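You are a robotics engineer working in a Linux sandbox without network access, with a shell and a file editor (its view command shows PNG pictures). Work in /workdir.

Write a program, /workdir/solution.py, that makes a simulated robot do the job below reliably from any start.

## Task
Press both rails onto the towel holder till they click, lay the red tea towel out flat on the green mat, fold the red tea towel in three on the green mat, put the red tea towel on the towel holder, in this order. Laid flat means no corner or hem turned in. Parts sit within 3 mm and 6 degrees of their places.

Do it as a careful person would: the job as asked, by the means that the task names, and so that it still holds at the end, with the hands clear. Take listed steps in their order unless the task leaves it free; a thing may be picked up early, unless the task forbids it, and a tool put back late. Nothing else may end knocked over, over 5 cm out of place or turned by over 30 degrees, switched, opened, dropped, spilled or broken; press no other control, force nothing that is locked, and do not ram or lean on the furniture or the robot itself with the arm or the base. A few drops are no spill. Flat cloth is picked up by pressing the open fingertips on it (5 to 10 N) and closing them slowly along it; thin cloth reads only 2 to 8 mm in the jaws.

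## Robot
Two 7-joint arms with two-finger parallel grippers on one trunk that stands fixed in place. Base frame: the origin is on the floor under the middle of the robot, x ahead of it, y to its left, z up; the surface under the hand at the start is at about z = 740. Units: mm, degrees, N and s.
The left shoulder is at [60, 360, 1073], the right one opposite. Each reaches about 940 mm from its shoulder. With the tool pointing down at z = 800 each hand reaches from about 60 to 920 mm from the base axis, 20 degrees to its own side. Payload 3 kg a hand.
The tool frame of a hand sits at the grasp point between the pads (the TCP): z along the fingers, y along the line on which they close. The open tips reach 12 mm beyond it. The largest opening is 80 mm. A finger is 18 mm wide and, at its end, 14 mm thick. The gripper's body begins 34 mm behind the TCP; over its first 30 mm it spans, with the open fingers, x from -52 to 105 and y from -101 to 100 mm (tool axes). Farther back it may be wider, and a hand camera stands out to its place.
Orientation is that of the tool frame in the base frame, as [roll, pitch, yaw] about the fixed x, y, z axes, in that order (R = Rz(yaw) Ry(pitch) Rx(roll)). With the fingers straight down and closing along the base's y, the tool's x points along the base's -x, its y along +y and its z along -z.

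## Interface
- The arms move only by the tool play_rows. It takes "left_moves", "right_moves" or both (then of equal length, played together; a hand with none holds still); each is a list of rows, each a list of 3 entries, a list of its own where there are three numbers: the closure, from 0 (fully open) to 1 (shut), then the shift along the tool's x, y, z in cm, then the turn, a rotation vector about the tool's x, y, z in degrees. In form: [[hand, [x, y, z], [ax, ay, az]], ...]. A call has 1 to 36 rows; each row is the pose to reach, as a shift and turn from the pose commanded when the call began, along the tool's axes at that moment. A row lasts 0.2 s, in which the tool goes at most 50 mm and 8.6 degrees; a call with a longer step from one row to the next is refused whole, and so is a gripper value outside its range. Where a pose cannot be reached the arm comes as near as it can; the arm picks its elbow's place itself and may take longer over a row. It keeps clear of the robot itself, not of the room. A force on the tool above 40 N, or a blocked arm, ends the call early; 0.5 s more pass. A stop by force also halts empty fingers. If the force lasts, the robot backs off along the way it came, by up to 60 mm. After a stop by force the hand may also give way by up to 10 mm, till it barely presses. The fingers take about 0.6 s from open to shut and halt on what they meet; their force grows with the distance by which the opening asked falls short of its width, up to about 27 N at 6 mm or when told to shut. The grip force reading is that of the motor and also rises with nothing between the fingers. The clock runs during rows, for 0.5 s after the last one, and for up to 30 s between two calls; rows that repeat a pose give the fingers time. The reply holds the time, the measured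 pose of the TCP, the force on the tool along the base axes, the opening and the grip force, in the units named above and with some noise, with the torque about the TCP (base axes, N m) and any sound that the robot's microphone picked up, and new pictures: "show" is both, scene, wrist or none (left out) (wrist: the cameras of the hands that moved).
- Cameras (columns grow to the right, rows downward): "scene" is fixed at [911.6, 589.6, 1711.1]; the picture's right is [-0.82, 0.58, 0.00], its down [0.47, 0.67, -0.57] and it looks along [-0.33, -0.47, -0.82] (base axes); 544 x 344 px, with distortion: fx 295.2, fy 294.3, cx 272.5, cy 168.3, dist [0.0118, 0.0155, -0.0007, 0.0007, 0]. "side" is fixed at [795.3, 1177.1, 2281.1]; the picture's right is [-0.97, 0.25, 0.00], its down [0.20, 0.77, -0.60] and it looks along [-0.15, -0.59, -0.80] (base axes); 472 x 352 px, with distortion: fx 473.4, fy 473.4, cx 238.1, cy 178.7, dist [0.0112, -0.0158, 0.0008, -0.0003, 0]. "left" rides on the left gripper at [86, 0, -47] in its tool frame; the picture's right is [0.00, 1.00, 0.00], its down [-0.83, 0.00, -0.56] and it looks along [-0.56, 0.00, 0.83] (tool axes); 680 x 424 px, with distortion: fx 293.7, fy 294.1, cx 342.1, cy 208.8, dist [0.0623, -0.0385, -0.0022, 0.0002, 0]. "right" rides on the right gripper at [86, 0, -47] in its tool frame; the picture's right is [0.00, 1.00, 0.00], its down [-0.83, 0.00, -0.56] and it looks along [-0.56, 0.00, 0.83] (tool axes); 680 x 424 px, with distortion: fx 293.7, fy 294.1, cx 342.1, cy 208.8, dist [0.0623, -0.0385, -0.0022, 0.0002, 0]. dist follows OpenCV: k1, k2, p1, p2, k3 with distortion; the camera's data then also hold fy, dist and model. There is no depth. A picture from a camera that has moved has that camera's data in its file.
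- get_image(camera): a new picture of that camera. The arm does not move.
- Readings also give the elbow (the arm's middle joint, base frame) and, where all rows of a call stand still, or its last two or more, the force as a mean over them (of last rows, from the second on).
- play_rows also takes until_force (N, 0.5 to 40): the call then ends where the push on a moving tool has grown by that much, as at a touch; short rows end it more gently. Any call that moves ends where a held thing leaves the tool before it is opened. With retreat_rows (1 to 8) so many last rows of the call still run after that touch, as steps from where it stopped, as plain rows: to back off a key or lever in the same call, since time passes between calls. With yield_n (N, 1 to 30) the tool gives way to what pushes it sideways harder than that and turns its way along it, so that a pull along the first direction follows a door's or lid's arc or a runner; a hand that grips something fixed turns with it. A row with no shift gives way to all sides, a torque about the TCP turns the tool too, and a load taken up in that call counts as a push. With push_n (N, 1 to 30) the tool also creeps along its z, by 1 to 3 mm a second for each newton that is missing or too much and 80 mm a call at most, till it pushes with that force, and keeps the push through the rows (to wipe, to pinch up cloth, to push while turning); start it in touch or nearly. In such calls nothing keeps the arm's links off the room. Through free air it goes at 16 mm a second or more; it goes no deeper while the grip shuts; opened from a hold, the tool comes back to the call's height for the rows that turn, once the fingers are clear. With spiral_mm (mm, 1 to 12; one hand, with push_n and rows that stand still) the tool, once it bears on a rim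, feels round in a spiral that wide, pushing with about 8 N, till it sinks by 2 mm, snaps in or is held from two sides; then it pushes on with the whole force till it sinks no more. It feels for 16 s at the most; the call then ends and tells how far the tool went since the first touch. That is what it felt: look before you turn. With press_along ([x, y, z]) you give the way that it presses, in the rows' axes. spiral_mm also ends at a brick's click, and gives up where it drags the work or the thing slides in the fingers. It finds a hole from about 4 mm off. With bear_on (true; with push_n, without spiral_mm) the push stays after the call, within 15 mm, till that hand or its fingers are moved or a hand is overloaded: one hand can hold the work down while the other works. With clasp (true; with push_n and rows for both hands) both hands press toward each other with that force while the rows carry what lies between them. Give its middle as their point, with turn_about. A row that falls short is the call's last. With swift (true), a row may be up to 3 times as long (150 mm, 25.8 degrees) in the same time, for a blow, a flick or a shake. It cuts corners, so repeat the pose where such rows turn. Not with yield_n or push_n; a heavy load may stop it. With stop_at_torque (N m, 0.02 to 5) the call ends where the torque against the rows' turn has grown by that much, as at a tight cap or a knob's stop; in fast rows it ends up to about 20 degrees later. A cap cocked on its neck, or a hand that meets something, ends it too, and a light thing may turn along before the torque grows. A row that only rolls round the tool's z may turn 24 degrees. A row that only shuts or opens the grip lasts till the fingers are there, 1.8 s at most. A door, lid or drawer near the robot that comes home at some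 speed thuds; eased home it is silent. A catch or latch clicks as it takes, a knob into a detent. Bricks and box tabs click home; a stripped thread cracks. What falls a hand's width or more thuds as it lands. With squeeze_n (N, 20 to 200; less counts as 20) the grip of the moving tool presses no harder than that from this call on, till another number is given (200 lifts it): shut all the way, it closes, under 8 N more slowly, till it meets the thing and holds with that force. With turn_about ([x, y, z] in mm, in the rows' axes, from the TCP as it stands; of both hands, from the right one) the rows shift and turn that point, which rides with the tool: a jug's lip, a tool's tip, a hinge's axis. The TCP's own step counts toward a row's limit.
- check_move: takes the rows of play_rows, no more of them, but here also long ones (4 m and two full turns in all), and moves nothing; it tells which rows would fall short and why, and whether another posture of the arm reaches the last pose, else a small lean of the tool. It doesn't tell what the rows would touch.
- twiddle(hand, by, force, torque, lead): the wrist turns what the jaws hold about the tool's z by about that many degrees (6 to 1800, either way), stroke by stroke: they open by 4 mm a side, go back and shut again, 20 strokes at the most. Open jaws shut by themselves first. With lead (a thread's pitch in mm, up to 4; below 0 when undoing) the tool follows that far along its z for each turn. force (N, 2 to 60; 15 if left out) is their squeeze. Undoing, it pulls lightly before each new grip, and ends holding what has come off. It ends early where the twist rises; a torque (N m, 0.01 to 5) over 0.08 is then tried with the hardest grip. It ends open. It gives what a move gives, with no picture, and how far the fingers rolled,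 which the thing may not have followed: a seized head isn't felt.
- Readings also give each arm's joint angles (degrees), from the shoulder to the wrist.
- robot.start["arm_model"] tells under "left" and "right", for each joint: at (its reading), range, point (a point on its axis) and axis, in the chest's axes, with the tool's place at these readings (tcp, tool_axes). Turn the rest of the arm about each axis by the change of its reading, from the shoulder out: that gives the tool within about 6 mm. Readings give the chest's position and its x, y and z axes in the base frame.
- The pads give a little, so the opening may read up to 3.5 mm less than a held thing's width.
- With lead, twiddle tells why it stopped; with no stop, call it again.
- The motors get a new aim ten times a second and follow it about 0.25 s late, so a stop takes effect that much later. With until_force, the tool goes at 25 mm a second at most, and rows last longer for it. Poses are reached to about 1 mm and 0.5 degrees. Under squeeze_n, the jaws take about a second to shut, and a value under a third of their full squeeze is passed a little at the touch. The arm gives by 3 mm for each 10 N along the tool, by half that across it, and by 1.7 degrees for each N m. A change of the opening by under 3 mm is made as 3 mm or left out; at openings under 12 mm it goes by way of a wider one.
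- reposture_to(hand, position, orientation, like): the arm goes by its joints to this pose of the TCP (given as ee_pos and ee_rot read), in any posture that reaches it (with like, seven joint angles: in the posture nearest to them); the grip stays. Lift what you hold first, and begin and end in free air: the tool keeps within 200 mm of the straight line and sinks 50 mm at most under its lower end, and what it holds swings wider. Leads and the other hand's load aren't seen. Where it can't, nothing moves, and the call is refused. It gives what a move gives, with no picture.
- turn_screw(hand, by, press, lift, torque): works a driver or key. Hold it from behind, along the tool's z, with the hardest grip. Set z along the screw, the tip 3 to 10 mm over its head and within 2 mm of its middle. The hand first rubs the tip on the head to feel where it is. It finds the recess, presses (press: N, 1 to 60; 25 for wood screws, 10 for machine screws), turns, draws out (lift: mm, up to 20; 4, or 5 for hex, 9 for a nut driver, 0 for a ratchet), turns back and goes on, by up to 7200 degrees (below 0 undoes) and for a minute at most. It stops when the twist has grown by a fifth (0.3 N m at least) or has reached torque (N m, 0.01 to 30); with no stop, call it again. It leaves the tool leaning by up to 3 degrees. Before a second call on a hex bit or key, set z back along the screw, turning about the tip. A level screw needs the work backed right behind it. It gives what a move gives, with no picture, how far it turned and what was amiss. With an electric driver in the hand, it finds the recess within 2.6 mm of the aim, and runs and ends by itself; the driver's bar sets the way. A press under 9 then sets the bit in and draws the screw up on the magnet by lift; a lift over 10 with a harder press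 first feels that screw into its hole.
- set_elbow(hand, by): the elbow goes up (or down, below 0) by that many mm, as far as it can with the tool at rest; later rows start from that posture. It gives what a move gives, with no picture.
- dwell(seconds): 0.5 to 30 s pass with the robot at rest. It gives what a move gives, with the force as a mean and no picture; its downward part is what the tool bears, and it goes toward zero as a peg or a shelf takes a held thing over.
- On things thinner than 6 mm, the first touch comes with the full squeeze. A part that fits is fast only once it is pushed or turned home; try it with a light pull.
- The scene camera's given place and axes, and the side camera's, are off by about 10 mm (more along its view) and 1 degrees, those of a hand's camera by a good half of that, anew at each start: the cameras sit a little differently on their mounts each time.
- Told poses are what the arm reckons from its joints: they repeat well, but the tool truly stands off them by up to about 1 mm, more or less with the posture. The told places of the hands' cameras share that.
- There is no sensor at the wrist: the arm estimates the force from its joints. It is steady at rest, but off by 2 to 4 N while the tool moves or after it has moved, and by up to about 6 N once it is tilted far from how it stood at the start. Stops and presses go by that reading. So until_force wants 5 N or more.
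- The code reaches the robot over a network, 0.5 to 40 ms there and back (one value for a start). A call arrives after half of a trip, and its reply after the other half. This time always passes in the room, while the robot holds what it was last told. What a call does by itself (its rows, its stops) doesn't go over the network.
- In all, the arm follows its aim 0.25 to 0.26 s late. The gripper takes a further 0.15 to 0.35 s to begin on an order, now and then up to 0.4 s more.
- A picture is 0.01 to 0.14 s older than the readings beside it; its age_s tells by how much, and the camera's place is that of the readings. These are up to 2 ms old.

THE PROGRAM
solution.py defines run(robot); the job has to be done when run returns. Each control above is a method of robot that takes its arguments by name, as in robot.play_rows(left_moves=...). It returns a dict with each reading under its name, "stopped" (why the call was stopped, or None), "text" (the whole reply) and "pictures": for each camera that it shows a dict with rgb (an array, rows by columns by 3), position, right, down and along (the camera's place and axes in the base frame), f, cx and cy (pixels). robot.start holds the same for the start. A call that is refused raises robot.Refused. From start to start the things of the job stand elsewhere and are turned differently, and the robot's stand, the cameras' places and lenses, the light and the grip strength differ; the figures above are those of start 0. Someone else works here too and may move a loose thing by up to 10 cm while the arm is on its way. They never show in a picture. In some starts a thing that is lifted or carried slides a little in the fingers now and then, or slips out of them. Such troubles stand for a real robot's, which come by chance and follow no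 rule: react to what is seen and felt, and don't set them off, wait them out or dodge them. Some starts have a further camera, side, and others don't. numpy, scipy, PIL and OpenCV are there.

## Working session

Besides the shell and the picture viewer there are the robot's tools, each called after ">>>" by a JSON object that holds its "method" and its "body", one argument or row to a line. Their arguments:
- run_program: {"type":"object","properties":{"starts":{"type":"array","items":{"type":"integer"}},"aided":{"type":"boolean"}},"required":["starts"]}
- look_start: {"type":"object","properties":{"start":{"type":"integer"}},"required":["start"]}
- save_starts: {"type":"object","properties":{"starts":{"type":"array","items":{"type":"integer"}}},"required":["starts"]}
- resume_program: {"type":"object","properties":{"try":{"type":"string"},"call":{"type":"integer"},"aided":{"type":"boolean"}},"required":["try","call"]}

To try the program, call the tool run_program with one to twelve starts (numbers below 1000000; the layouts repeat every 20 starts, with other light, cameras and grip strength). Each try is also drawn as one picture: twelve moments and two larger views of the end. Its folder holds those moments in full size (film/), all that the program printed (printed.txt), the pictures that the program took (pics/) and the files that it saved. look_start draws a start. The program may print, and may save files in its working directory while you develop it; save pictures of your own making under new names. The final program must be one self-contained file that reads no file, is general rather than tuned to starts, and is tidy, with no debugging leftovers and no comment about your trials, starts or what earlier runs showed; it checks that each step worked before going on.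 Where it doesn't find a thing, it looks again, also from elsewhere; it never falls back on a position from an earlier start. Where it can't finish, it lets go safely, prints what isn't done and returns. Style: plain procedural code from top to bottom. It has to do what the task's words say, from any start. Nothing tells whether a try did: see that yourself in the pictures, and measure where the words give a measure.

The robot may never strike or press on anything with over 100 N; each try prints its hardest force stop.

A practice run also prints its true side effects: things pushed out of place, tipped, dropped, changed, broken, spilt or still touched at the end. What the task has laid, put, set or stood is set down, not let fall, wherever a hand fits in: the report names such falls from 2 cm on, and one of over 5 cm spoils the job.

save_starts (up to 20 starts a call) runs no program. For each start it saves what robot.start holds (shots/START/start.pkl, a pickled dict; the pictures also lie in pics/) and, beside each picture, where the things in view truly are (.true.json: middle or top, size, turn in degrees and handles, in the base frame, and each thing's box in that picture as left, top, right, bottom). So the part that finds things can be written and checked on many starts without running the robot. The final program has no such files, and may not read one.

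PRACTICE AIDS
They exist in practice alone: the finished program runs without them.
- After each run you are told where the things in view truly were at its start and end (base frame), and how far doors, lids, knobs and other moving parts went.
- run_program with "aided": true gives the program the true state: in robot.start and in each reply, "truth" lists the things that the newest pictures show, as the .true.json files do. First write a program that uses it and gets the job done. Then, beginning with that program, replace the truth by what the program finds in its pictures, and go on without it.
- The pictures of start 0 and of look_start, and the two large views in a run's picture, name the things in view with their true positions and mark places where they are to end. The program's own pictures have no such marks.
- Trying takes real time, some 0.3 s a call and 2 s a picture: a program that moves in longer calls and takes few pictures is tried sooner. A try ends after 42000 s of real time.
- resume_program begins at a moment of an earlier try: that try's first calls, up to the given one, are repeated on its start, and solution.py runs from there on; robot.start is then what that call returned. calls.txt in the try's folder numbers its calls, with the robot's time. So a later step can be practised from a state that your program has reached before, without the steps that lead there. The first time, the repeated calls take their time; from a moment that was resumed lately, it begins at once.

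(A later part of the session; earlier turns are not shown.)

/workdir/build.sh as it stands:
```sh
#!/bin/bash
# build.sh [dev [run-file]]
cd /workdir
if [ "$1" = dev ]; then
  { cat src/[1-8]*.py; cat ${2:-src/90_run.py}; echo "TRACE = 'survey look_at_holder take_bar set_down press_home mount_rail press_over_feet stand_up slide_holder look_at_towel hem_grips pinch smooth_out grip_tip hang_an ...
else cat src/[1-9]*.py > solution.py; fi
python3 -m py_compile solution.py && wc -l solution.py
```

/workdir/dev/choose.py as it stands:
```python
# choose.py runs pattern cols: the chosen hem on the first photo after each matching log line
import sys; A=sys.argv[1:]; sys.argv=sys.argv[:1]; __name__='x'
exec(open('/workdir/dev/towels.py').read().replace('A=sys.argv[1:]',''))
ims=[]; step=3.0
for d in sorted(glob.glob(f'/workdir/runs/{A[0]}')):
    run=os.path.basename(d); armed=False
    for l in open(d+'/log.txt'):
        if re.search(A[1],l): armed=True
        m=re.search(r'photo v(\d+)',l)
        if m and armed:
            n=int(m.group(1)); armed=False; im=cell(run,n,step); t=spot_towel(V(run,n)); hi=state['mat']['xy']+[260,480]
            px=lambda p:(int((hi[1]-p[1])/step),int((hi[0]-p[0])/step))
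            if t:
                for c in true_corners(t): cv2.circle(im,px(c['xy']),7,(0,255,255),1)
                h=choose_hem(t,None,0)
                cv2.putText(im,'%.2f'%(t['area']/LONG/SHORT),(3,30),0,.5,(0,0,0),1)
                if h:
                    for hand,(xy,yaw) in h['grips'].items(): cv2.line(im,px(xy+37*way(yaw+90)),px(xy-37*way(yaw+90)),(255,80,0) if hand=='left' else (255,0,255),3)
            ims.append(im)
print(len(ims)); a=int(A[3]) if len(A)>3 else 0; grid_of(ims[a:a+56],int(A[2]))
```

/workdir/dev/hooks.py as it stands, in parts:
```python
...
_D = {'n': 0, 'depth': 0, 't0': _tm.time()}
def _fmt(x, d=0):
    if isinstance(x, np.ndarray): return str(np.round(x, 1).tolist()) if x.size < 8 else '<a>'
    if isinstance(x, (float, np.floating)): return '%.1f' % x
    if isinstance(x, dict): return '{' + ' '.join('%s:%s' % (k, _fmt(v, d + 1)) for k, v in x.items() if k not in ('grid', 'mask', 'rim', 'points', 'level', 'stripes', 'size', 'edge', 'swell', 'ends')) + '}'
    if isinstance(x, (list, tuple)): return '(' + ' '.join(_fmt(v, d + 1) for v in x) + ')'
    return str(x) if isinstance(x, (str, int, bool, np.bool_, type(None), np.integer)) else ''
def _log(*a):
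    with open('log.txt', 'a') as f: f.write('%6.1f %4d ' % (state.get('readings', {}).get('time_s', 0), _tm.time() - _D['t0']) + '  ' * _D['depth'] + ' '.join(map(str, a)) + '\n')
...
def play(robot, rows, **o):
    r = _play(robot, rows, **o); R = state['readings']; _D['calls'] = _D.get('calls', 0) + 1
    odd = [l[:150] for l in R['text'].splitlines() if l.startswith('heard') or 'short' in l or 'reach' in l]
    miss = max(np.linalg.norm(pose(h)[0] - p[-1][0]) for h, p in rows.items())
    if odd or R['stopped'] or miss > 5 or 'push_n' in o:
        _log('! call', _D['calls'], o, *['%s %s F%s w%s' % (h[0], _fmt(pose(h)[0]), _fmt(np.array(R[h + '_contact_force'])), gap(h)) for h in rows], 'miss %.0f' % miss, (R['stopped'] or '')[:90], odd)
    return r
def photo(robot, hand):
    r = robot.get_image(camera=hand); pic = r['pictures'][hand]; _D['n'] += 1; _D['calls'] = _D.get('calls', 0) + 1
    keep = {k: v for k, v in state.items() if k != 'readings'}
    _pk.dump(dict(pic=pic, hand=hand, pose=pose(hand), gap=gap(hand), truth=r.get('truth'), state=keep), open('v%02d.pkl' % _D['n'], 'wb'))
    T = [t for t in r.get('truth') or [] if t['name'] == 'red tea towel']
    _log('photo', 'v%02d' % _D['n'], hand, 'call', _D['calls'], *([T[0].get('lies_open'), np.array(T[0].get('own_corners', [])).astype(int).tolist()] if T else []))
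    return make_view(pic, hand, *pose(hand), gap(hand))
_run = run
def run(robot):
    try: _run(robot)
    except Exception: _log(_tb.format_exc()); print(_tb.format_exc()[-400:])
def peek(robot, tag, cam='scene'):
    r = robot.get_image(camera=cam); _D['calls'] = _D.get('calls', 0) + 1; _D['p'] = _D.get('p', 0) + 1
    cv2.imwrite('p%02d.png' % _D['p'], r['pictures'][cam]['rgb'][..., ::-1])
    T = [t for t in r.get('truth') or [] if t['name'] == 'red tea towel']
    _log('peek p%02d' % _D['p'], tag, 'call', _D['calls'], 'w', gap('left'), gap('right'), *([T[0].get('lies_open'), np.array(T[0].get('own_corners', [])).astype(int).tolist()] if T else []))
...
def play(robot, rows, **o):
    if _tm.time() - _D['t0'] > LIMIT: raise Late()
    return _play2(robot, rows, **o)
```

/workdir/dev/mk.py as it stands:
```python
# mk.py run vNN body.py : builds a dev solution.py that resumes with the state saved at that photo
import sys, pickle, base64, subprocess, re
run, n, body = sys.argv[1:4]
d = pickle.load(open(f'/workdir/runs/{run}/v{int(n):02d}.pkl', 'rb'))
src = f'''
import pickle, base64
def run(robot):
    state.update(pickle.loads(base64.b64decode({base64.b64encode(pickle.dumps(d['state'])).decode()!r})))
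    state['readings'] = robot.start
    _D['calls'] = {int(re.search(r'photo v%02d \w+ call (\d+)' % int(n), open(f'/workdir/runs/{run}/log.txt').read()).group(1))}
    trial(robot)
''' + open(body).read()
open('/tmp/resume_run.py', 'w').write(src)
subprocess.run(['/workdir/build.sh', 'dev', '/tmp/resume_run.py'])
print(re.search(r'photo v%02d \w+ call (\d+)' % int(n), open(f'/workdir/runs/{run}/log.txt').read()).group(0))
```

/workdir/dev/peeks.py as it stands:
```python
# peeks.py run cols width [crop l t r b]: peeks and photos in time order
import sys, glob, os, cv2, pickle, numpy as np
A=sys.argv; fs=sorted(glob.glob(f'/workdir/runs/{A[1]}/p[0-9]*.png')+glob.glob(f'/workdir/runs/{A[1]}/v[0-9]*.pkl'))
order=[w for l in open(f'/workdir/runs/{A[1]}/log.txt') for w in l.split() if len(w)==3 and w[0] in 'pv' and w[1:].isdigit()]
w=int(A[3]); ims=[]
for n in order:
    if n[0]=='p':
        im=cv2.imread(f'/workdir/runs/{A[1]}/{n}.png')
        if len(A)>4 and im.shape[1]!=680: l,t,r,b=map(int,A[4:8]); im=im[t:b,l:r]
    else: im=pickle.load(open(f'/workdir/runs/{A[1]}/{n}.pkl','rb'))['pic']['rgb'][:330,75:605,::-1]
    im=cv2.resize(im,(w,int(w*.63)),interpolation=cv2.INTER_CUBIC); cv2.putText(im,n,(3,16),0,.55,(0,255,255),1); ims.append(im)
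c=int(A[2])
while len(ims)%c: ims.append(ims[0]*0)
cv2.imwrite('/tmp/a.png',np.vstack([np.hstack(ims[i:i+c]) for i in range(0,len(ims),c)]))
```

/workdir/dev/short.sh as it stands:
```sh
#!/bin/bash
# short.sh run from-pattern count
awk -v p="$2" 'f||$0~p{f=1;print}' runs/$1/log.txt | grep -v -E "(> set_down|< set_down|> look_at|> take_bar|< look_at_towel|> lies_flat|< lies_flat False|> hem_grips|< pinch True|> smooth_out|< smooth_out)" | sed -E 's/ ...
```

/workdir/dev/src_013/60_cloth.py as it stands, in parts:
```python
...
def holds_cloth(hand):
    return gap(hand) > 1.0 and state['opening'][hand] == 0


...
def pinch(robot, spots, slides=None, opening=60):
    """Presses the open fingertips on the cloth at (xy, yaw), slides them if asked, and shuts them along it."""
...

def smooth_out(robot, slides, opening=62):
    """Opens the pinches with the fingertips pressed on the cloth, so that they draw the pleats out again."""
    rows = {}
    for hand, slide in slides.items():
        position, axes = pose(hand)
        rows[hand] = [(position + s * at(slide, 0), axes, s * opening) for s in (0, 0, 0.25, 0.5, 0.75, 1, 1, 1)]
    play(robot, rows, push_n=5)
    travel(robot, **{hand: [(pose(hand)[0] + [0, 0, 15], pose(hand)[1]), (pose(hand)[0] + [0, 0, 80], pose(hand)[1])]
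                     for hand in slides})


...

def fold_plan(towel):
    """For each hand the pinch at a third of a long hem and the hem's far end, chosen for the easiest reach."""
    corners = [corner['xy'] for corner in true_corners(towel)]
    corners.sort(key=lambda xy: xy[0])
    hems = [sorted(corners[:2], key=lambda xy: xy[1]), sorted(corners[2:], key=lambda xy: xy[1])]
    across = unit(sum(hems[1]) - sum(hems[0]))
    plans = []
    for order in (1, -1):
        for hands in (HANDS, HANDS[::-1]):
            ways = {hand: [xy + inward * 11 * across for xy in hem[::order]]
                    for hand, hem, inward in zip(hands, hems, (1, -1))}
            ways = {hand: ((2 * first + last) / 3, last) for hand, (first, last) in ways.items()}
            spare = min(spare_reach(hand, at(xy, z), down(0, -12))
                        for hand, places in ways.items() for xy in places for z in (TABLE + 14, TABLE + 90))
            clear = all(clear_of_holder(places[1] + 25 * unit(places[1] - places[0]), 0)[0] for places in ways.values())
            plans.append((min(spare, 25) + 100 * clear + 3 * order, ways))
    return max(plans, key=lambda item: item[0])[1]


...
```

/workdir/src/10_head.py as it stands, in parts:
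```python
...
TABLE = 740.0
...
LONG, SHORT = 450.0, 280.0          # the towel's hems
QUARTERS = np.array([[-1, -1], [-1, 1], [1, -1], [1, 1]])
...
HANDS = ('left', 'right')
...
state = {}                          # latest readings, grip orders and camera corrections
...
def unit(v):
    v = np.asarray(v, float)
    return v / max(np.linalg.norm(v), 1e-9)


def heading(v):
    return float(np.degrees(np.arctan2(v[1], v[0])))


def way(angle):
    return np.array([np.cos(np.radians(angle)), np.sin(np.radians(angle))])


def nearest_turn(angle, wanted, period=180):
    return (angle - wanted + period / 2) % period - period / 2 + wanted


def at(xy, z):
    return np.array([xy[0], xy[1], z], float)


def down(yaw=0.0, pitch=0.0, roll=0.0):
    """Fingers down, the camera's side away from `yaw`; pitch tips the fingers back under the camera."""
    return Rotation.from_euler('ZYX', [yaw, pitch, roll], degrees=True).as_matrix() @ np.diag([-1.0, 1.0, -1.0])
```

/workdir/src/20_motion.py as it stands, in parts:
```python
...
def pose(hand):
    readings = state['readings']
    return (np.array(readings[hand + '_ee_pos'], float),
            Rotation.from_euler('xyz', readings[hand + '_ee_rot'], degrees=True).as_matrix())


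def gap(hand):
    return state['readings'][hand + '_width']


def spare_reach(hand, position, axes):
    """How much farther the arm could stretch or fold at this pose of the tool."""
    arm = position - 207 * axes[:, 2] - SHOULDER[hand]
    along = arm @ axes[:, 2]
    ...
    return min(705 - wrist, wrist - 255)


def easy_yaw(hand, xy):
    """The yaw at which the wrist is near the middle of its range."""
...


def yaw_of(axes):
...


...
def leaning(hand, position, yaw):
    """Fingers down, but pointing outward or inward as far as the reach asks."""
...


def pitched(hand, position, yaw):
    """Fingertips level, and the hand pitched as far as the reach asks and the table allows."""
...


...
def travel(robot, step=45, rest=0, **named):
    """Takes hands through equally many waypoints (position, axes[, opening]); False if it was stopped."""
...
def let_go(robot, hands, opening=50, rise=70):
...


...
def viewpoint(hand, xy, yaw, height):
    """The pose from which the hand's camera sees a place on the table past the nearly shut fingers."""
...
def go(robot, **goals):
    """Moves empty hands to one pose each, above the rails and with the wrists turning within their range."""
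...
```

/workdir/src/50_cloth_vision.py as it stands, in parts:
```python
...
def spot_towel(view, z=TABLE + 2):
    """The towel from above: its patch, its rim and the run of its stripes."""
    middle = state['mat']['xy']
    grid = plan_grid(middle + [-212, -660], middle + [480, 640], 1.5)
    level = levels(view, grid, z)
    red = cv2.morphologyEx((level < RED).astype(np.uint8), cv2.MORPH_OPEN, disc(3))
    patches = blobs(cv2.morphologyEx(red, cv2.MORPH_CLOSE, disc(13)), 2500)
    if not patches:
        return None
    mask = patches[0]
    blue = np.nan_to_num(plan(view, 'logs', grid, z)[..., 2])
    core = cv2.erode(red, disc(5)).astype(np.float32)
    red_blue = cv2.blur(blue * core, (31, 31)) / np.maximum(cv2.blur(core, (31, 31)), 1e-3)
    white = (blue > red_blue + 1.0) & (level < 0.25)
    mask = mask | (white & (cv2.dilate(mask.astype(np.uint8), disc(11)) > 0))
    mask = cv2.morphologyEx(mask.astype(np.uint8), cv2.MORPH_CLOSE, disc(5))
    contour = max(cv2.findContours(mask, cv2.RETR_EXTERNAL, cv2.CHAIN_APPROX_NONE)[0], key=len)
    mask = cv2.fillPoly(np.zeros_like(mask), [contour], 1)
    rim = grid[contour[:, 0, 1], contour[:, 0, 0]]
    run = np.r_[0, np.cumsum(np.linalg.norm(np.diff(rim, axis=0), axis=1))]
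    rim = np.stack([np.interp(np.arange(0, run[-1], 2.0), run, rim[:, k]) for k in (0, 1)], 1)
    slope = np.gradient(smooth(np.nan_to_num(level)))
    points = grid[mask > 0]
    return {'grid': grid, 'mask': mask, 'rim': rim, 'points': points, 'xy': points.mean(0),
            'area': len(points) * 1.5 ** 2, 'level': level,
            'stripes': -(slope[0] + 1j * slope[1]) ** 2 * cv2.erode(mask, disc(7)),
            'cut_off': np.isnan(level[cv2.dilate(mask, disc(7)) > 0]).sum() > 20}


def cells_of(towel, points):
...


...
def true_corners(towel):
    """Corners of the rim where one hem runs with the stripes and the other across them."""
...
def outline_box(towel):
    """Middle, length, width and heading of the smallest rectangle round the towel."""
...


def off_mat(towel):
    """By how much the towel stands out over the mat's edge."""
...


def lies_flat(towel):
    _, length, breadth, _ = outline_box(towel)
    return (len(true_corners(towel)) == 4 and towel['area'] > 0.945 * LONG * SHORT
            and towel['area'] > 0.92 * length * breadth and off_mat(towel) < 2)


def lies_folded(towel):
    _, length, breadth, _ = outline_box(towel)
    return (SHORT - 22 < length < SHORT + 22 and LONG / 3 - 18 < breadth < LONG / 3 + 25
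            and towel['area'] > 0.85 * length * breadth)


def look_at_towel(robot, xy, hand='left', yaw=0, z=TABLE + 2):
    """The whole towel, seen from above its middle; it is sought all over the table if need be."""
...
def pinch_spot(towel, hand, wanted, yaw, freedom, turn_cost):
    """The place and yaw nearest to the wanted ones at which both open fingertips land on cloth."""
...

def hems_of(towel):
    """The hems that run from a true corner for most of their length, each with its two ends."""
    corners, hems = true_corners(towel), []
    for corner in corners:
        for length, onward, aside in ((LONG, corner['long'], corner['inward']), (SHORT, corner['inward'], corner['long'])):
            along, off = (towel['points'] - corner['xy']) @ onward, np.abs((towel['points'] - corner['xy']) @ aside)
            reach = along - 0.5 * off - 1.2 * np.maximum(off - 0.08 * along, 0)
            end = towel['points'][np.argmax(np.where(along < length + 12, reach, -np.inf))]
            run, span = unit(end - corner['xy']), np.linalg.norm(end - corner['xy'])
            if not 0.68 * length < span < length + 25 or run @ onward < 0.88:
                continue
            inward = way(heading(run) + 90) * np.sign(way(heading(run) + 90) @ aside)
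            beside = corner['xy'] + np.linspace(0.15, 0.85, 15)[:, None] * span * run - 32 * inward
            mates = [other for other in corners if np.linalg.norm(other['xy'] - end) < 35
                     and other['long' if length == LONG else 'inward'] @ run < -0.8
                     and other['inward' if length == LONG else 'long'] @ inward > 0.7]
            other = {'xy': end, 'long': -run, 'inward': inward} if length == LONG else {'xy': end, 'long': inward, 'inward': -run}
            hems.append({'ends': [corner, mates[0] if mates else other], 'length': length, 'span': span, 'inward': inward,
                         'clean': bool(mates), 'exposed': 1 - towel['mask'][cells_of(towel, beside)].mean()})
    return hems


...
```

View /tmp/a.png

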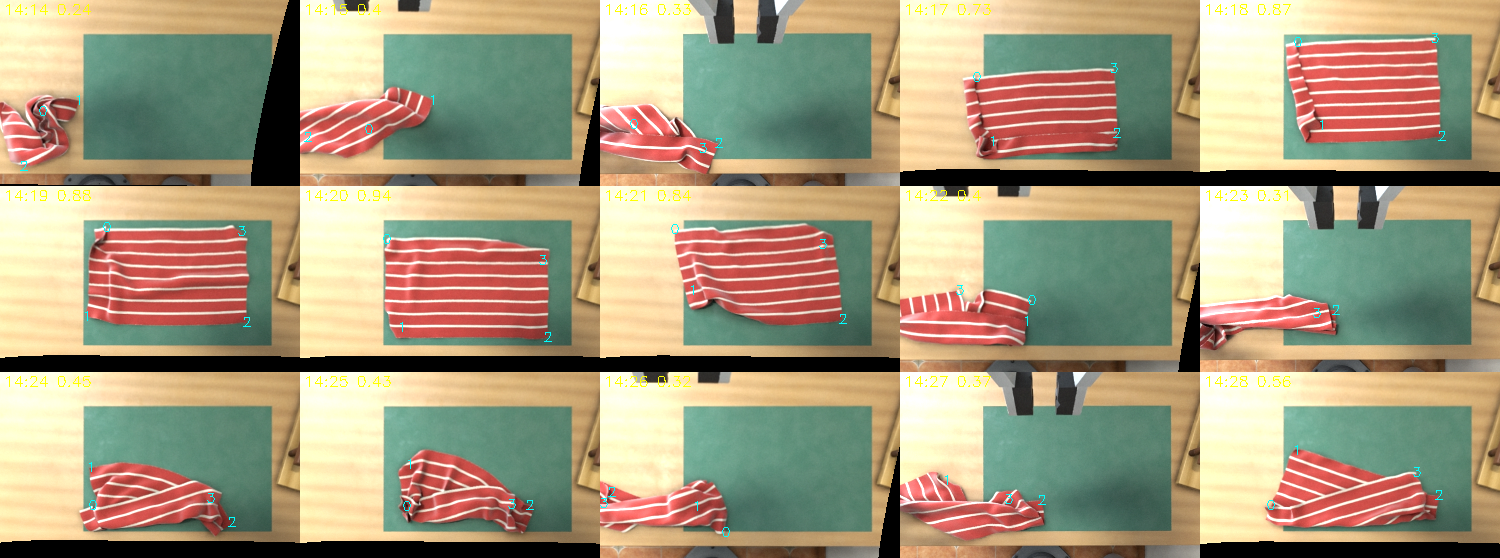

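```bash
cd /workdir; python3 - <<'EOF'
import re
p='src/50_cloth_vision.py'; s=open(p).read()
i=s.index('def hems_of(towel):')
s=s[:i]+'''def rough_corners(towel):
    """The four outermost points of a towel that lies nearly open, described like true corners."""
    axes = np.array([way(outline_box(towel)[3] + turn) for turn in (0, 90)])
    return [{'xy': towel['rim'][np.argmax(towel['rim'] @ (signs @ axes))],
             'long': -signs[0] * axes[0], 'inward': -signs[1] * axes[1]} for signs in QUARTERS]


def hems_of(towel):
    """The hems that run from a corner for most of their length, each with its two ends."""
    corners, hems = true_corners(towel), []
    for corner in corners or (rough_corners(towel) if towel['opened'] > 0.66 else []):
        for length, along_hem, across_hem in ((LONG, 'long', 'inward'), (SHORT, 'inward', 'long')):
            offsets = towel['points'] - corner['xy']
            along, off = offsets @ corner[along_hem], np.abs(offsets @ corner[across_hem])
            reach = along - 0.5 * off - 1.2 * np.maximum(off - 0.08 * along, 0)
            end = towel['points'][np.argmax(np.where(along < length + 12, reach, -np.inf))]
            run, span = unit(end - corner['xy']), np.linalg.norm(end - corner['xy'])
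            if not 0.6 * length < span < length + 25 or run @ corner[along_hem] < 0.88:
                continue
            inward = way(heading(run) + 90) * np.sign(way(heading(run) + 90) @ corner[across_hem])
            beside = corner['xy'] + np.linspace(0.15, 0.85, 15)[:, None] * span * run - 32 * inward
            mates = [other for other in corners if np.linalg.norm(other['xy'] - end) < 35
                     and other[along_hem] @ run < -0.8 and other[across_hem] @ inward > 0.7]
            other = mates[0] if mates else {'xy': end, along_hem: -run, across_hem: inward}
            hems.append({'ends': [corner, other], 'length': length, 'span': span, 'inward': inward,
                         'clean': bool(mates), 'exposed': 1 - towel['mask'][cells_of(towel, beside)].mean()})
    return hems


def hands_fit(grips):
    """Whether the two grippers' bodies keep apart at these pinches."""
    bodies = [(tuple(grip['xy'] - 26 * way(grip['yaw'])), (190, 230), grip['yaw']) for grip in grips.values()]
    return cv2.rotatedRectangleIntersection(*bodies)[0] == cv2.INTERSECT_NONE


def hem_grips(towel, hem):
    """For each hand a pinch along the stripes at one end of the hem; None if there is no room or reach for them.

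    A grip's `turn` is the hand's yaw once the hem runs along y, and `away` leads from the corner into the cloth.
    """
    choices = []
    for ends in (hem['ends'], hem['ends'][::-1]):
        yaw = nearest_turn(heading(ends[0]['xy'] - ends[1]['xy']) - 90, 0, 360)
        askew = abs(yaw + np.clip((ends[0]['xy'][1] + ends[1]['xy'][1]) / 16, -25, 25))
        grips = {}
        for hand, end, side in zip(HANDS, ends, (-1, 1)):
            turn = side * (90 if hem['length'] == SHORT else 180 * (side * yaw < -45))
            square = nearest_turn(heading(end['long']) + 90, yaw + turn)
            spot = askew < 100 and pinch_spot(towel, hand, end['xy'] + 42 * end['long'] + 10 * end['inward'], square, 30, 0.6)
            if spot:
                grips[hand] = {'xy': spot[0], 'yaw': spot[1], 'turn': turn + spot[1] - square,
                               'away': way(nearest_turn(spot[1] + 90, heading(end['long'])))}
        if len(grips) == 2 and hands_fit(grips) and np.linalg.norm(grips['left']['xy'] - grips['right']['xy']) > 0.55 * hem['length']:
            choices.append((askew, grips))
    return min(choices, key=lambda choice: choice[0])[1] if choices else None


def choose_hem(towel, last_held, long_lays):
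    """The hem most likely to open the towel when it hangs from it, with its grips; None if there is none."""
    hems = []
    for hem in hems_of(towel):
        merit = 200 * min(hem['span'] / hem['length'], 0.97) + 30 * hem['clean'] + 40 * hem['exposed']
        if last_held is not None:
            merit += 0.1 * min(np.linalg.norm((hem['ends'][0]['xy'] + hem['ends'][1]['xy']) / 2 - last_held), SHORT)
        if hem['length'] == LONG:
            merit += 70 - 30 * long_lays if towel['opened'] > 0.66 or hem['clean'] and hem['span'] > 0.85 * LONG else -70
        hems.append((merit, hem))
    for merit, hem in sorted(hems, key=lambda item: -item[0]):
        hem['grips'] = hem_grips(towel, hem)
        if merit > 150 and hem['grips']:
            return hem
    return None


'''
s=s.replace("'area': len(points) * 1.5 ** 2, 'level': level,","'opened': len(points) * 1.5 ** 2 / (LONG * SHORT), 'level': level,")
s=s.replace('''    _, length, breadth, _ = outline_box(towel)
    return (len(true_corners(towel)) == 4 and towel['area'] > 0.945 * LONG * SHORT
            and towel['area'] > 0.92 * length * breadth and off_mat(towel) < 2)''','''    _, length, breadth, _ = outline_box(towel)
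    return (len(true_corners(towel)) == 4 and towel['opened'] > 0.915
            and towel['opened'] * LONG * SHORT > 0.9 * length * breadth and off_mat(towel) < 2)''')
s=s.replace("and towel['area'] > 0.85 * length * breadth)","and towel['opened'] * LONG * SHORT > 0.85 * length * breadth)")
open(p,'w').write(s)

p='src/60_cloth.py'; s=open(p).read()
i=s.index('def smooth_out'); j=s.index('def fold_plan')
s=s[:i]+'''def lift_off(robot, hands):
    """Takes the fingertips off the cloth, slowly at first so that it doesn't spring."""
    here = {hand: pose(hand) + (state['opening'][hand],) for hand in hands}
    play(robot, {hand: [(position + [0, 0, rise], axes, opening) for rise in (1.5, 3, 5, 12, 40, 80)]
                 for hand, (position, axes, opening) in here.items()})


def smooth_out(robot, outward, opening=62):
    """Opens the pinches with the fingertips pressed on the cloth, so that the outer ones draw the pleats out."""
    rows = {}
    for hand, toward in outward.items():
        position, axes = pose(hand)
        slide = (opening / 2 + 6) * at(way(nearest_turn(yaw_of(axes) + 90, heading(toward))), 0)
        rows[hand] = [(position + s * slide, axes, width * opening) for s, width in
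                      ((0, 0), (0, 0.25), (0.25, 0.5), (0.5, 0.75), (0.75, 1), (1, 1), (1, 1), (1, 1))]
    play(robot, rows, push_n=5)
    lift_off(robot, outward)


def put_down(robot):
    """Lowers to the table whatever cloth is still held, clear of the holder, and opens both hands."""
    for hand in HANDS:
        position, axes = pose(hand)
        if holds_cloth(hand) and position[2] > TABLE + 45:
            xy = np.array([position[0], max(position[1], state['mat']['xy'][1] - 130)])
            low = at(xy, TABLE + 28)
            travel(robot, **{hand: [(at(xy, position[2]), axes), (low, pitched(hand, low, yaw_of(axes)))]})
    shut = [hand for hand in HANDS if state['opening'][hand] == 0]
    if shut:
        let_go(robot, shut, 60)


def grip_tip(robot, hand, towel, toward):
    """Pinches the part of the towel that stands out farthest that way."""
    for attempt in range(3):
        tip = towel['points'][np.argmax(towel['points'] @ toward)]
        inward = unit(towel['points'][np.linalg.norm(towel['points'] - tip, axis=1) < 60].mean(0) - tip)
        spot = pinch_spot(towel, hand, tip + (10 + 25 * attempt) * inward, easy_yaw(hand, tip) / 2, 75, 0.08)
        if not spot:
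            break
        if pinch(robot, {hand: spot}, opening=60 + 6 * attempt):
            return True
        let_go(robot, [hand], 60)
        go(robot, **{hand: viewpoint(hand, tip + 60 * inward, 0, 400)})
        towel = spot_towel(photo(robot, hand))
        if not towel:
            break
    return False


def hang_and_trail(robot, hand):
    """Lets the towel hang from one hand, then lays it in a band along the mat; returns where the band begins."""
    middle = state['mat']['xy']
    side = 1 if hand == 'left' else -1
    begin = np.array([np.clip(middle[0] - 40, 430, 540), middle[1] / 2 - 50 if hand == 'left' else 170])
    position, axes = pose(hand)
    high, low = at(begin, 1275), at(begin + [0, side * (510 if hand == 'left' else 290)], 780)
    lifted = at(position, 1050) + 0.3 * at(begin - position[:2], 0)
    if not travel(robot, rest=3, **{hand: [(position + [0, 0, 60], axes), (lifted, leaning(hand, lifted, 0)),
                                           (high, leaning(hand, high, 0))]}) or not holds_cloth(hand):
        return None
    travel(robot, **{hand: [(low, down(0))]})
    return begin if holds_cloth(hand) else None


def side_by_side(turns, places, level=False):
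    """Routes of both hands through (middle, z, half their distance, yaw), each turned by its own angle from that yaw."""
    routes = {hand: [] for hand in HANDS}
    for middle, z, half, yaw in places:
        for hand, side in zip(HANDS, (1, -1)):
            position = at(middle + side * half * way(yaw + 90), z)
            posture = pitched if z < 800 else leaning
            routes[hand].append((position, posture(hand, position, yaw + turns[hand])))
    return routes


def between_hands():
    """The middle between the hands, half their distance, and the way they face."""
    left, right = pose('left')[0][:2], pose('right')[0][:2]
    return (left + right) / 2, np.linalg.norm(left - right) / 2, nearest_turn(heading(left - right) - 90, 0, 360)


def hang_and_lay(robot, turns, widest, hanging, end, onward):
    """Lifts what both hands hold, draws it taut, and lays it along x till they are at `end`; False if it slipped."""
    middle, half, yaw = between_hands()
    half, top = min(half, widest - 15), TABLE + hanging + 50
    begin = np.array([np.clip(end[0] - onward * (hanging + 70), 270, 850), end[1]])
    travel(robot, step=40, rest=1, **side_by_side(turns, [
        (middle + s * (begin - middle), z, half, yaw * turned) for s, z, turned in
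        ((0.1, 840, 0.9), (0.45, (top + 860) / 2, 0.5), (0.85, top + 15, 0), (1, top, 0))]))
    if not all(holds_cloth(hand) for hand in HANDS):
        return False
    slack = travel(robot, step=5, until_force=5, **side_by_side(turns, [(begin, top, widest, 0)]))
    half = between_hands()[1] - (0 if slack else 3)
    if not all(holds_cloth(hand) for hand in HANDS):
        return False
    travel(robot, step=35, **side_by_side(turns, [
        (begin + [onward * 8, 0], top - 22, half, 0), (end - [onward * 45, 0], TABLE + 37, half, 0),
        (end - [onward * 12, 0], TABLE + 26, half - 1, 0), (end, TABLE + 15, half - 4, 0)]))
    return all(holds_cloth(hand) for hand in HANDS)


def shake_out(robot, towel, attempt):
    """Hangs the towel by a tip, so that a corner comes lowest, then lays it stretched between those two."""
    middle = state['mat']['xy']
    hand = 'left' if towel['xy'][1] > middle[1] - 120 else 'right'
    outward = towel['rim'] - towel['xy']
    merit = np.linalg.norm(outward, axis=1) + 0.3 * outward @ way(90 + 130 * attempt * (hand == 'left'))
    for corner in true_corners(towel):
        merit += 80 * (np.linalg.norm(towel['rim'] - corner['xy'], axis=1) < 15)
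    merit -= 500 * np.array([spare_reach(hand, at(xy, TABLE + 14), down(0, -15)) < 0 for xy in towel['rim']])
    if not grip_tip(robot, hand, towel, unit(outward[np.argmax(merit)])):
        return
    at_hem = hand == 'left' and gap(hand) < 3.8 and attempt % 2 == 0
    begin = hang_and_trail(robot, hand)
    if begin is not None and not at_hem:
        put_down(robot)
        towel = hand == 'left' and look_at_towel(robot, begin + [0, 230])
        begin = hang_and_trail(robot, 'left') if towel and grip_tip(robot, 'left', towel, way(-90)) else None
    if begin is None:
        return
    go(robot, right=viewpoint('right', begin + [0, 90], 0, 400))
    towel = spot_towel(photo(robot, 'right'))
    if towel and grip_tip(robot, 'right', towel, way(-90)):
        turns = {'left': 0, 'right': yaw_of(pose('right')[1]) - between_hands()[2]}
        hang_and_lay(robot, turns, 250, 280, np.array([max(middle[0] + 130, 660), middle[1] + 80]), 1)


def lay_by_hem(robot, hem):
    """Takes a hem near both ends and lays the towel out from it, on the mat if it is a long one; returns its place."""
    grips, middle = hem['grips'], state['mat']['xy']
    if not pinch(robot, {hand: (grip['xy'], grip['yaw']) for hand, grip in grips.items()},
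                 {hand: 28 * grip['away'] for hand, grip in grips.items()}):
        return None
    onward = -np.sign(hem['inward'] @ way(between_hands()[2]))
    if hem['length'] == LONG:
        widest, hanging, end = 180, 270, middle + [onward * (SHORT / 2 - 10), 0 if hem['clean'] else 15]
        outward = {'left': way(90), 'right': way(-90)}
    else:
        widest, hanging = 140, 385
        end = np.array([750 if onward > 0 else max(middle[0] - 150, 380), middle[1] / 2 + 30])
        outward = {hand: onward * way(0) for hand in HANDS}
    if not hang_and_lay(robot, {hand: grip['turn'] for hand, grip in grips.items()}, widest, hanging, end, onward):
        return None
    smooth_out(robot, outward)
    return end


def spread_towel(robot):
    """Works the towel till it lies flat on the mat; returns how it lies then."""
    xy, last_held, shakes, long_lays, lays = state['mat']['xy'] + [-30, 300], None, 0, 0, 0
    for _ in range(14):
        towel = look_at_towel(robot, xy)
        if not towel or lies_flat(towel):
            return towel
        lays = 0 if towel['opened'] > 0.66 else lays
        hem = choose_hem(towel, last_held, long_lays) if lays < 3 else None
        if hem:
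            last_held, lays = lay_by_hem(robot, hem), lays + 1
            long_lays = long_lays + 1 if hem['length'] == LONG else 0
        else:
            shake_out(robot, towel, shakes)
            last_held, shakes, long_lays, lays = None, shakes + 1, 0, 0
        put_down(robot)
        xy = state['mat']['xy'] + [20, 40]
    return None


'''+s[j:]
s=s.replace("def side_by_side(turns, places, level=False):","def side_by_side(turns, places):")
open(p,'w').write(s)
EOF
sed -i "s/t\['area'\]\/LONG\/SHORT/t['opened']/; s/for hand,(xy,yaw) in h\['grips'\].items():/for hand,(xy,yaw) in [(k,(g['xy'],g['yaw'])) for k,g in h['grips'].items()]:/" dev/choose.py
sed -i "s/hem_grips pinch/choose_hem pinch/" build.sh
sed -i "s/area:(\[0-9\]+)/opened:([0-9.]+)/; s/> hem_grips/> choose_hem/" dev/short.sh
sed -i "s/return '%.1f' % x/return ('%.2f' if abs(x) < 2 else '%.1f') % x/" dev/hooks.py
./build.sh dev; python3 dev/choose.py '013_start*' '< (shake_out|lay_by_hem)' 7
```

```text
1219 solution.py
99
```

View /tmp/a.png

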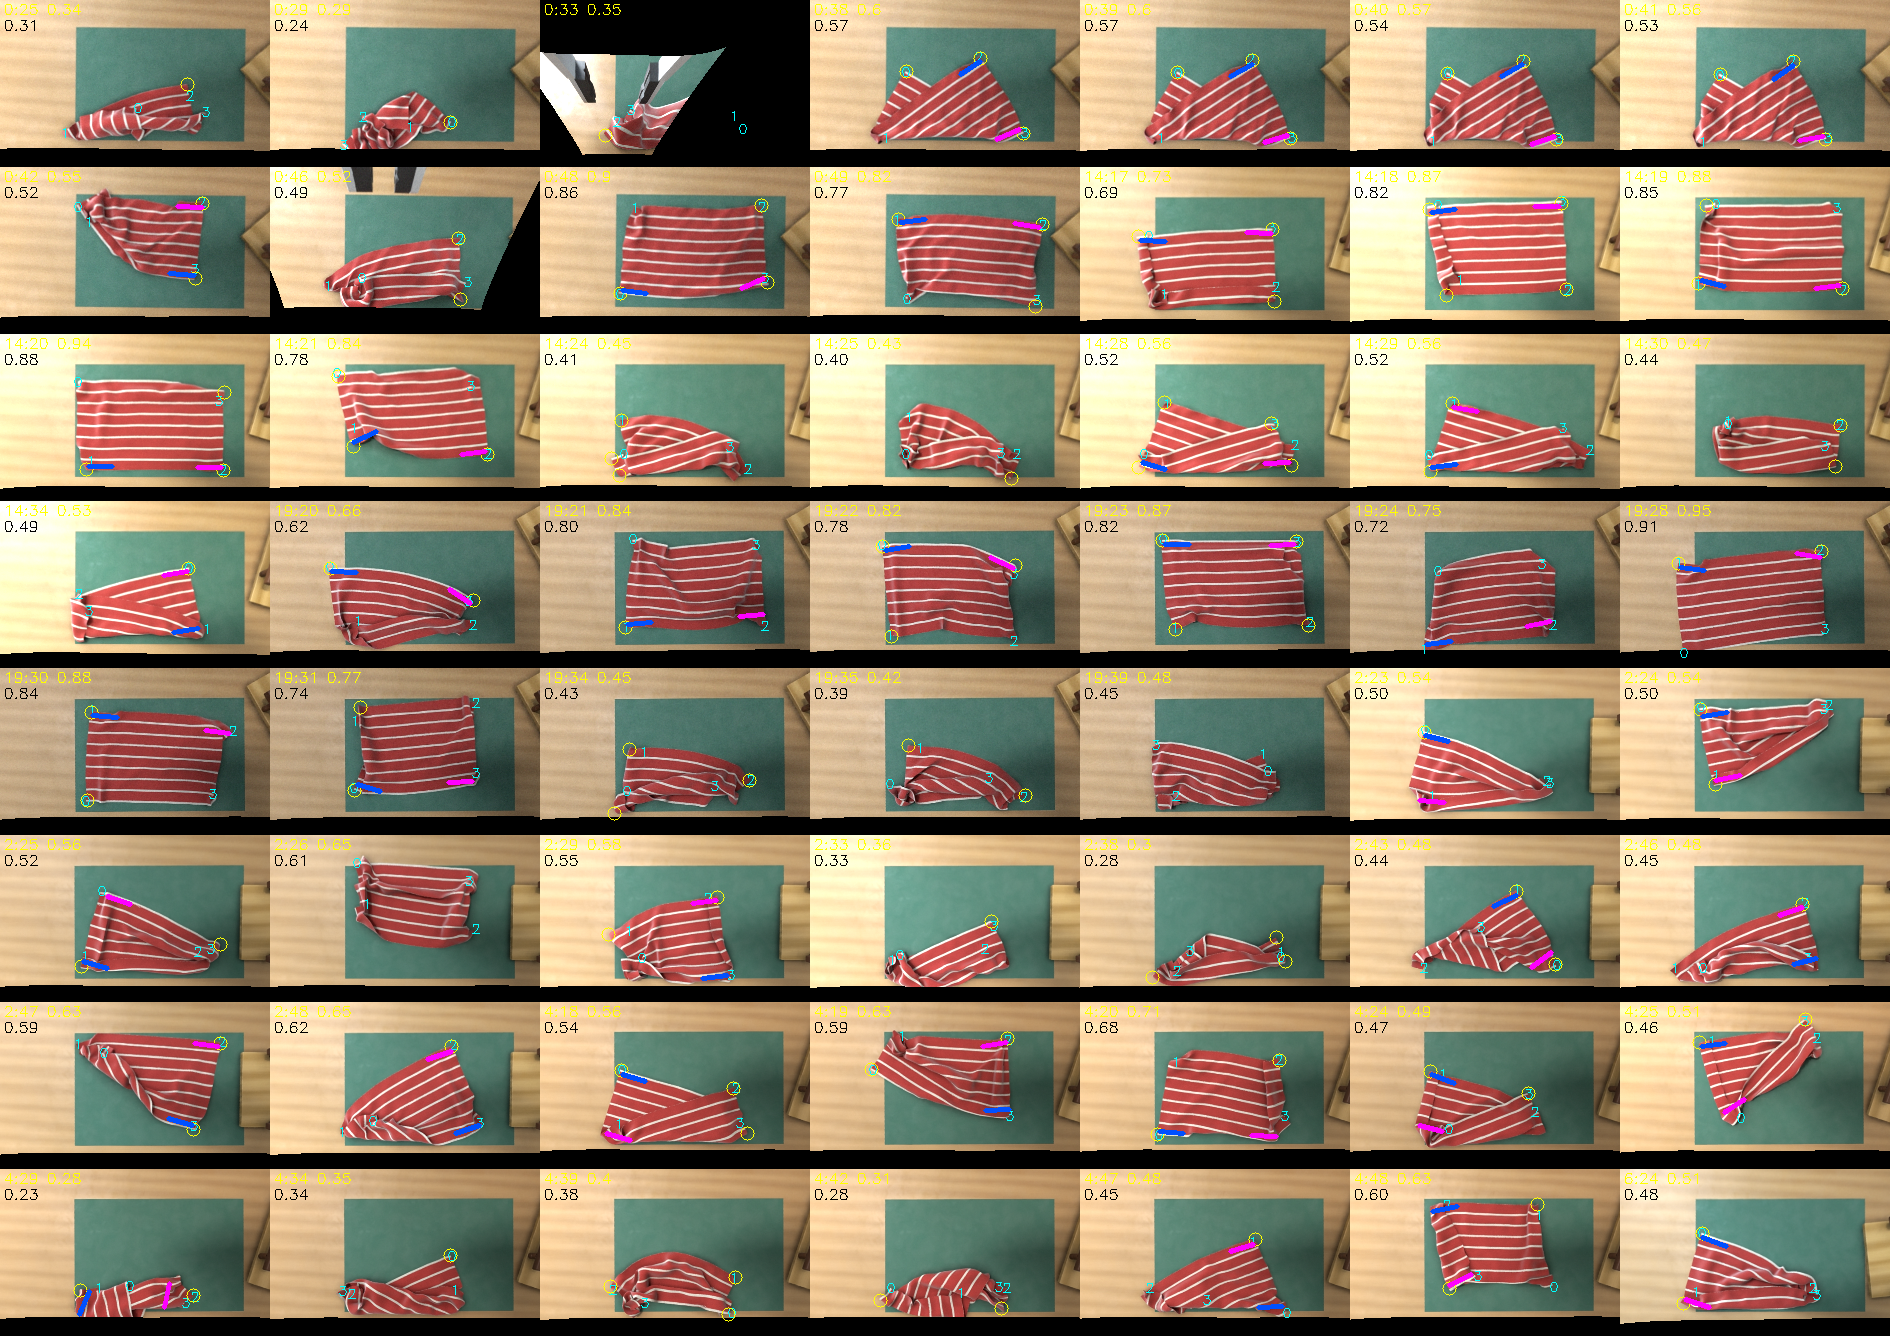

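```bash
cd /workdir; cat > /tmp/body.py <<'EOF'
LIMIT = 1500
def trial(robot):
    global smooth_out, travel
    so = smooth_out
    def smooth_out(robot, *a, **k):
        peek(robot, 'before release'); so(robot, *a, **k)
    tv = travel
    def travel(robot, *a, **k):
        r = tv(robot, *a, **k)
        if k.get('until_force') == 5: peek(robot, 'stretched %s %.0f' % (r, between_hands()[1]))
        return r
    last, n = None, 0
    towel = spot_towel(photo(robot, 'left'))
    for k in range(3):
        hem = choose_hem(towel, last, 0)
        last = lay_by_hem(robot, hem); put_down(robot)
        towel = look_at_towel(robot, state['mat']['xy'] + [20, 40])
        if lies_flat(towel): break
EOF
python3 dev/mk.py 013_start14 17 /tmp/body.py
```

```text
1226 solution.py
photo v17 left call 81
```

>>> {"method": "resume_program", "body": {
  "try": "013_start14",
  "call": 81,
  "aided": true
}}

```text
start 14: the program ran to its end; ended at 174 s after 10 calls; force stops 0; side effects: th towel is still touched; picture: runs/015_start14/film.png
truly, at the start (base frame, mm): towel holder middle [693.0, -396.0, 754.0], turned -107.0 degrees; side rail middle [682.0, -431.0, 778.0], turned -107.0 degrees; side rail middle [703.0, -362.0, 778.0], turned -107.0 degrees; red tea towel middle [539.0, 270.0, 762.0], its own corners [[579.0, 259.0, 742.0], [608.0, 164.0, 769.0], [431.0, 311.0, 743.0], [599.0, 388.0, 751.0]], 24% lying open; green mat top [620.0, -105.0, 740.0], turned -90.0 degrees; towel holder top [693.0, -396.0, 754.0], turned -107.0 degrees
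truly, at the end (base frame, mm): towel holder middle [694.0, -518.0, 754.0], turned -107.0 degrees; side rail middle [665.0, -614.0, 778.0], turned -107.0 degrees; side rail middle [723.0, -422.0, 778.0], turned -107.0 degrees; red tea towel middle [631.0, -96.0, 744.0], its own corners [[760.0, 28.0, 742.0], [510.0, 119.0, 741.0], [521.0, -322.0, 741.0], [758.0, -252.0, 741.0]], 82% lying open; green mat top [620.0, -105.0, 740.0], turned -90.0 degrees; towel holder top [694.0, -518.0, 754.0], turned -107.0 degrees
                        ~~^^^^^^^^^^^^^^^^
  File "solution.py", line 1191, in w
    try: r = fn(*a, **k)
             ~~^^^^^^^^^
  File "solution.py", line 951, in smooth_out
    play(robot, rows, push_n=5)
    ~~~~^^^^^^^^^^^^^^^^^^^^^^^
  File "solution.py", line 1225, in play
    if _tm.time() - _D['t0'] > LIMIT: raise Late()
                                      ^^^^^^^^^^^^
<run_path>.Late
```

```bash
cd /workdir; cut -c1-260 runs/015_start14/log.txt | head -40; python3 dev/peeks.py 015_start14 3 600 100 60 444 280
```

```text
 154.0 1217 photo v01 left call 82 0.73 [[671, 168, 750], [499, 124, 742], [519, -211, 751], [695, -201, 742]]
 154.0 1218 > choose_hem (None 0)
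 154.0 1218 < choose_hem {length:450.0 span:404.0 inward:[-1.0, 0.0] clean:True exposed:0.93 grips:{left:{xy:[661.5, 154.4] yaw:-1.29 turn:0.00 away:[-0.0, -1.0]} right:{xy:[682.5, -160.6] yaw:-2.3 turn:0.00 away:[0.0, 1.0]}}} w 14.0 13.8
 154.0 1218 > lay_by_hem ({length:450.0 span:404.0 inward:[-1.0, 0.0] clean:True exposed:0.93 grips:{left:{xy:[661.5, 154.4] yaw:-1.29 turn:0.00 away:[-0.0, -1.0]} right:{xy:[682.5, -160.6] yaw:-
 154.0 1218   > pinch ({left:([661.5, 154.4] -1.29) right:([682.5, -160.6] -2.3)} {left:[-0.6, -28.0] right:[1.1, 28.0]})
 165.0 1362     ! call 85 {'push_n': 8} l [663.0, 124.3, 754.8] F[0.6, -0.7, 8.8] w2.8 r [685.0, -131.1, 754.2] F[-0.7, -0.8, 7.7] w3.2 miss 3  []
 165.9 1378     ! call 86 {} l [660.8, 125.3, 760.7] F[2.0, -0.1, -1.8] w2.8 r [684.2, -131.5, 761.4] F[0.4, -1.6, 1.3] w3.2 miss 7  []
 165.9 1378   < pinch True w 2.8 3.2
 165.9 1378   > hang_and_lay ({left:0.00 right:0.00} 180 270 [750.0, -105.1] 1.00)
 170.6 1448     ! call 88 {'until_force': 5} l [412.2, 28.1, 1062.7] F[-0.9, -2.4, -3.1] w2.8 r [410.6, -238.8, 1060.3] F[0.3, 3.2, 0.4] w3.2 miss 47 stopped in row 3 (right hand): the force on the tool changed by as much as was asked; the  []
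 170.6 1449     peek p01 stretched False 133 call 89 w 2.8 3.2 0.17 [[423, 29, 1049], [377, 53, 825], [373, -304, 853], [424, -250, 1032]]
 174.2 1502   < hang_and_lay True w 2.5 3.2
 174.2 1503   peek p02 before release call 91 w 2.5 3.2 0.82 [[760, 28, 742], [510, 119, 741], [521, -322, 741], [758, -252, 741]]
 174.2 1503   > smooth_out ({left:[0.0, 1.0] right:[0.0, -1.0]})
 174.2 1503 Traceback (most recent call last):
  File "solution.py", line 1214, in run
    try: _run(robot)
         ~~~~^^^^^^^
  File "solution.py", line 1153, in run
    trial(robot)
    ~~~~~^^^^^^^
  File "solution.py", line 1169, in trial
    last = lay_by_hem(robot, hem); put_down(robot)
  File "solution.py", line 1191, in w
    try: r = fn(*a, **k)
             ~~^^^^^^^^^
  File "solution.py", line 1080, in lay_by_hem
    smooth_out(robot, outward)
    ~~~~~~~~~~^^^^^^^^^^^^^^^^
  File "solution.py", line 1159, in smooth_out
    peek(robot, 'before release'); so(robot, *a, **k)
                                   ~~^^^^^^^^^^^^^^^^
  File "solution.py", line 1191, in w
    try: r = fn(*a, **k)
             ~~^^^^^^^^^
  File "solution.py", line 951, in smooth_out
    play(robot, rows, push_n=5)
    ~~~~^^^^^^^^^^^^^^^^^^^^^^^
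  File "solution.py", line 1225, in play
    if _tm.time() - _D['t0'] > LIMIT: raise Late()
```

View /tmp/a.png

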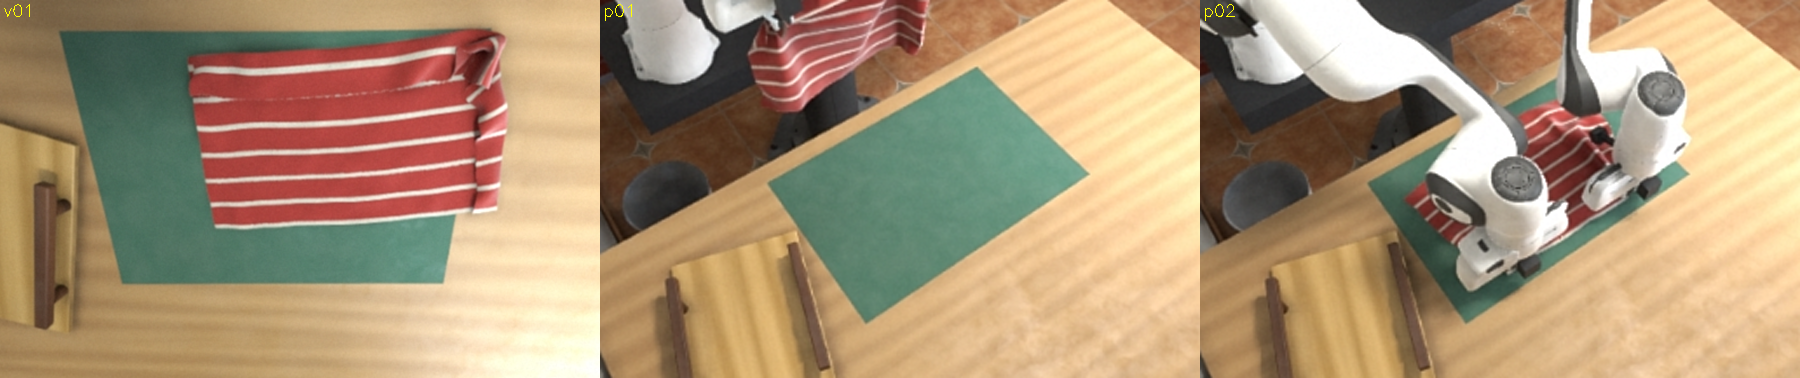

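```bash
cd /workdir; python3 - <<'EOF'
p='dev/hooks.py'; s=open(p).read()
s=s.replace("def run(robot):\n    try: _run(robot)","def run(robot):\n    _D['t0'] = _tm.time()\n    try: _run(robot)")
open(p,'w').write(s)
EOF
cat > /tmp/body.py <<'EOF'
LIMIT = 1800
def trial(robot):
    global travel
    tv = travel
    def travel(robot, *a, **k):
        r = tv(robot, *a, **k)
        if k.get('until_force') == 5: _log('stretched %s %.0f' % (r, between_hands()[1]))
        return r
    last, n = None, 0
    towel = spot_towel(photo(robot, 'left'))
    for k in range(3):
        hem = choose_hem(towel, last, 0)
        last = lay_by_hem(robot, hem); put_down(robot)
        towel = look_at_towel(robot, state['mat']['xy'] + [20, 40])
        if lies_flat(towel): break
EOF
python3 dev/mk.py 013_start14 17 /tmp/body.py
```

```text
1224 solution.py
photo v17 left call 81
```

>>> {"method": "resume_program", "body": {
  "try": "013_start14",
  "call": 81,
  "aided": true
}}

```text
start 14: the program ran to its end; ended at 254 s after 34 calls; force stops 0; side effects: none; picture: runs/016_start14/film.png
truly, at the start (base frame, mm): towel holder middle [693.0, -396.0, 754.0], turned -107.0 degrees; side rail middle [682.0, -431.0, 778.0], turned -107.0 degrees; side rail middle [703.0, -362.0, 778.0], turned -107.0 degrees; red tea towel middle [539.0, 270.0, 762.0], its own corners [[579.0, 259.0, 742.0], [608.0, 164.0, 769.0], [431.0, 311.0, 743.0], [599.0, 388.0, 751.0]], 24% lying open; green mat top [620.0, -105.0, 740.0], turned -90.0 degrees; towel holder top [693.0, -396.0, 754.0], turned -107.0 degrees
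truly, at the end (base frame, mm): towel holder middle [694.0, -518.0, 754.0], turned -107.0 degrees; side rail middle [665.0, -614.0, 778.0], turned -107.0 degrees; side rail middle [723.0, -422.0, 778.0], turned -107.0 degrees; red tea towel middle [635.0, -123.0, 742.0], its own corners [[763.0, 105.0, 741.0], [493.0, 92.0, 741.0], [510.0, -350.0, 741.0], [783.0, -335.0, 744.0]], 98% lying open; green mat top [620.0, -105.0, 740.0], turned -90.0 degrees; towel holder top [694.0, -518.0, 754.0], turned -107.0 degrees
```

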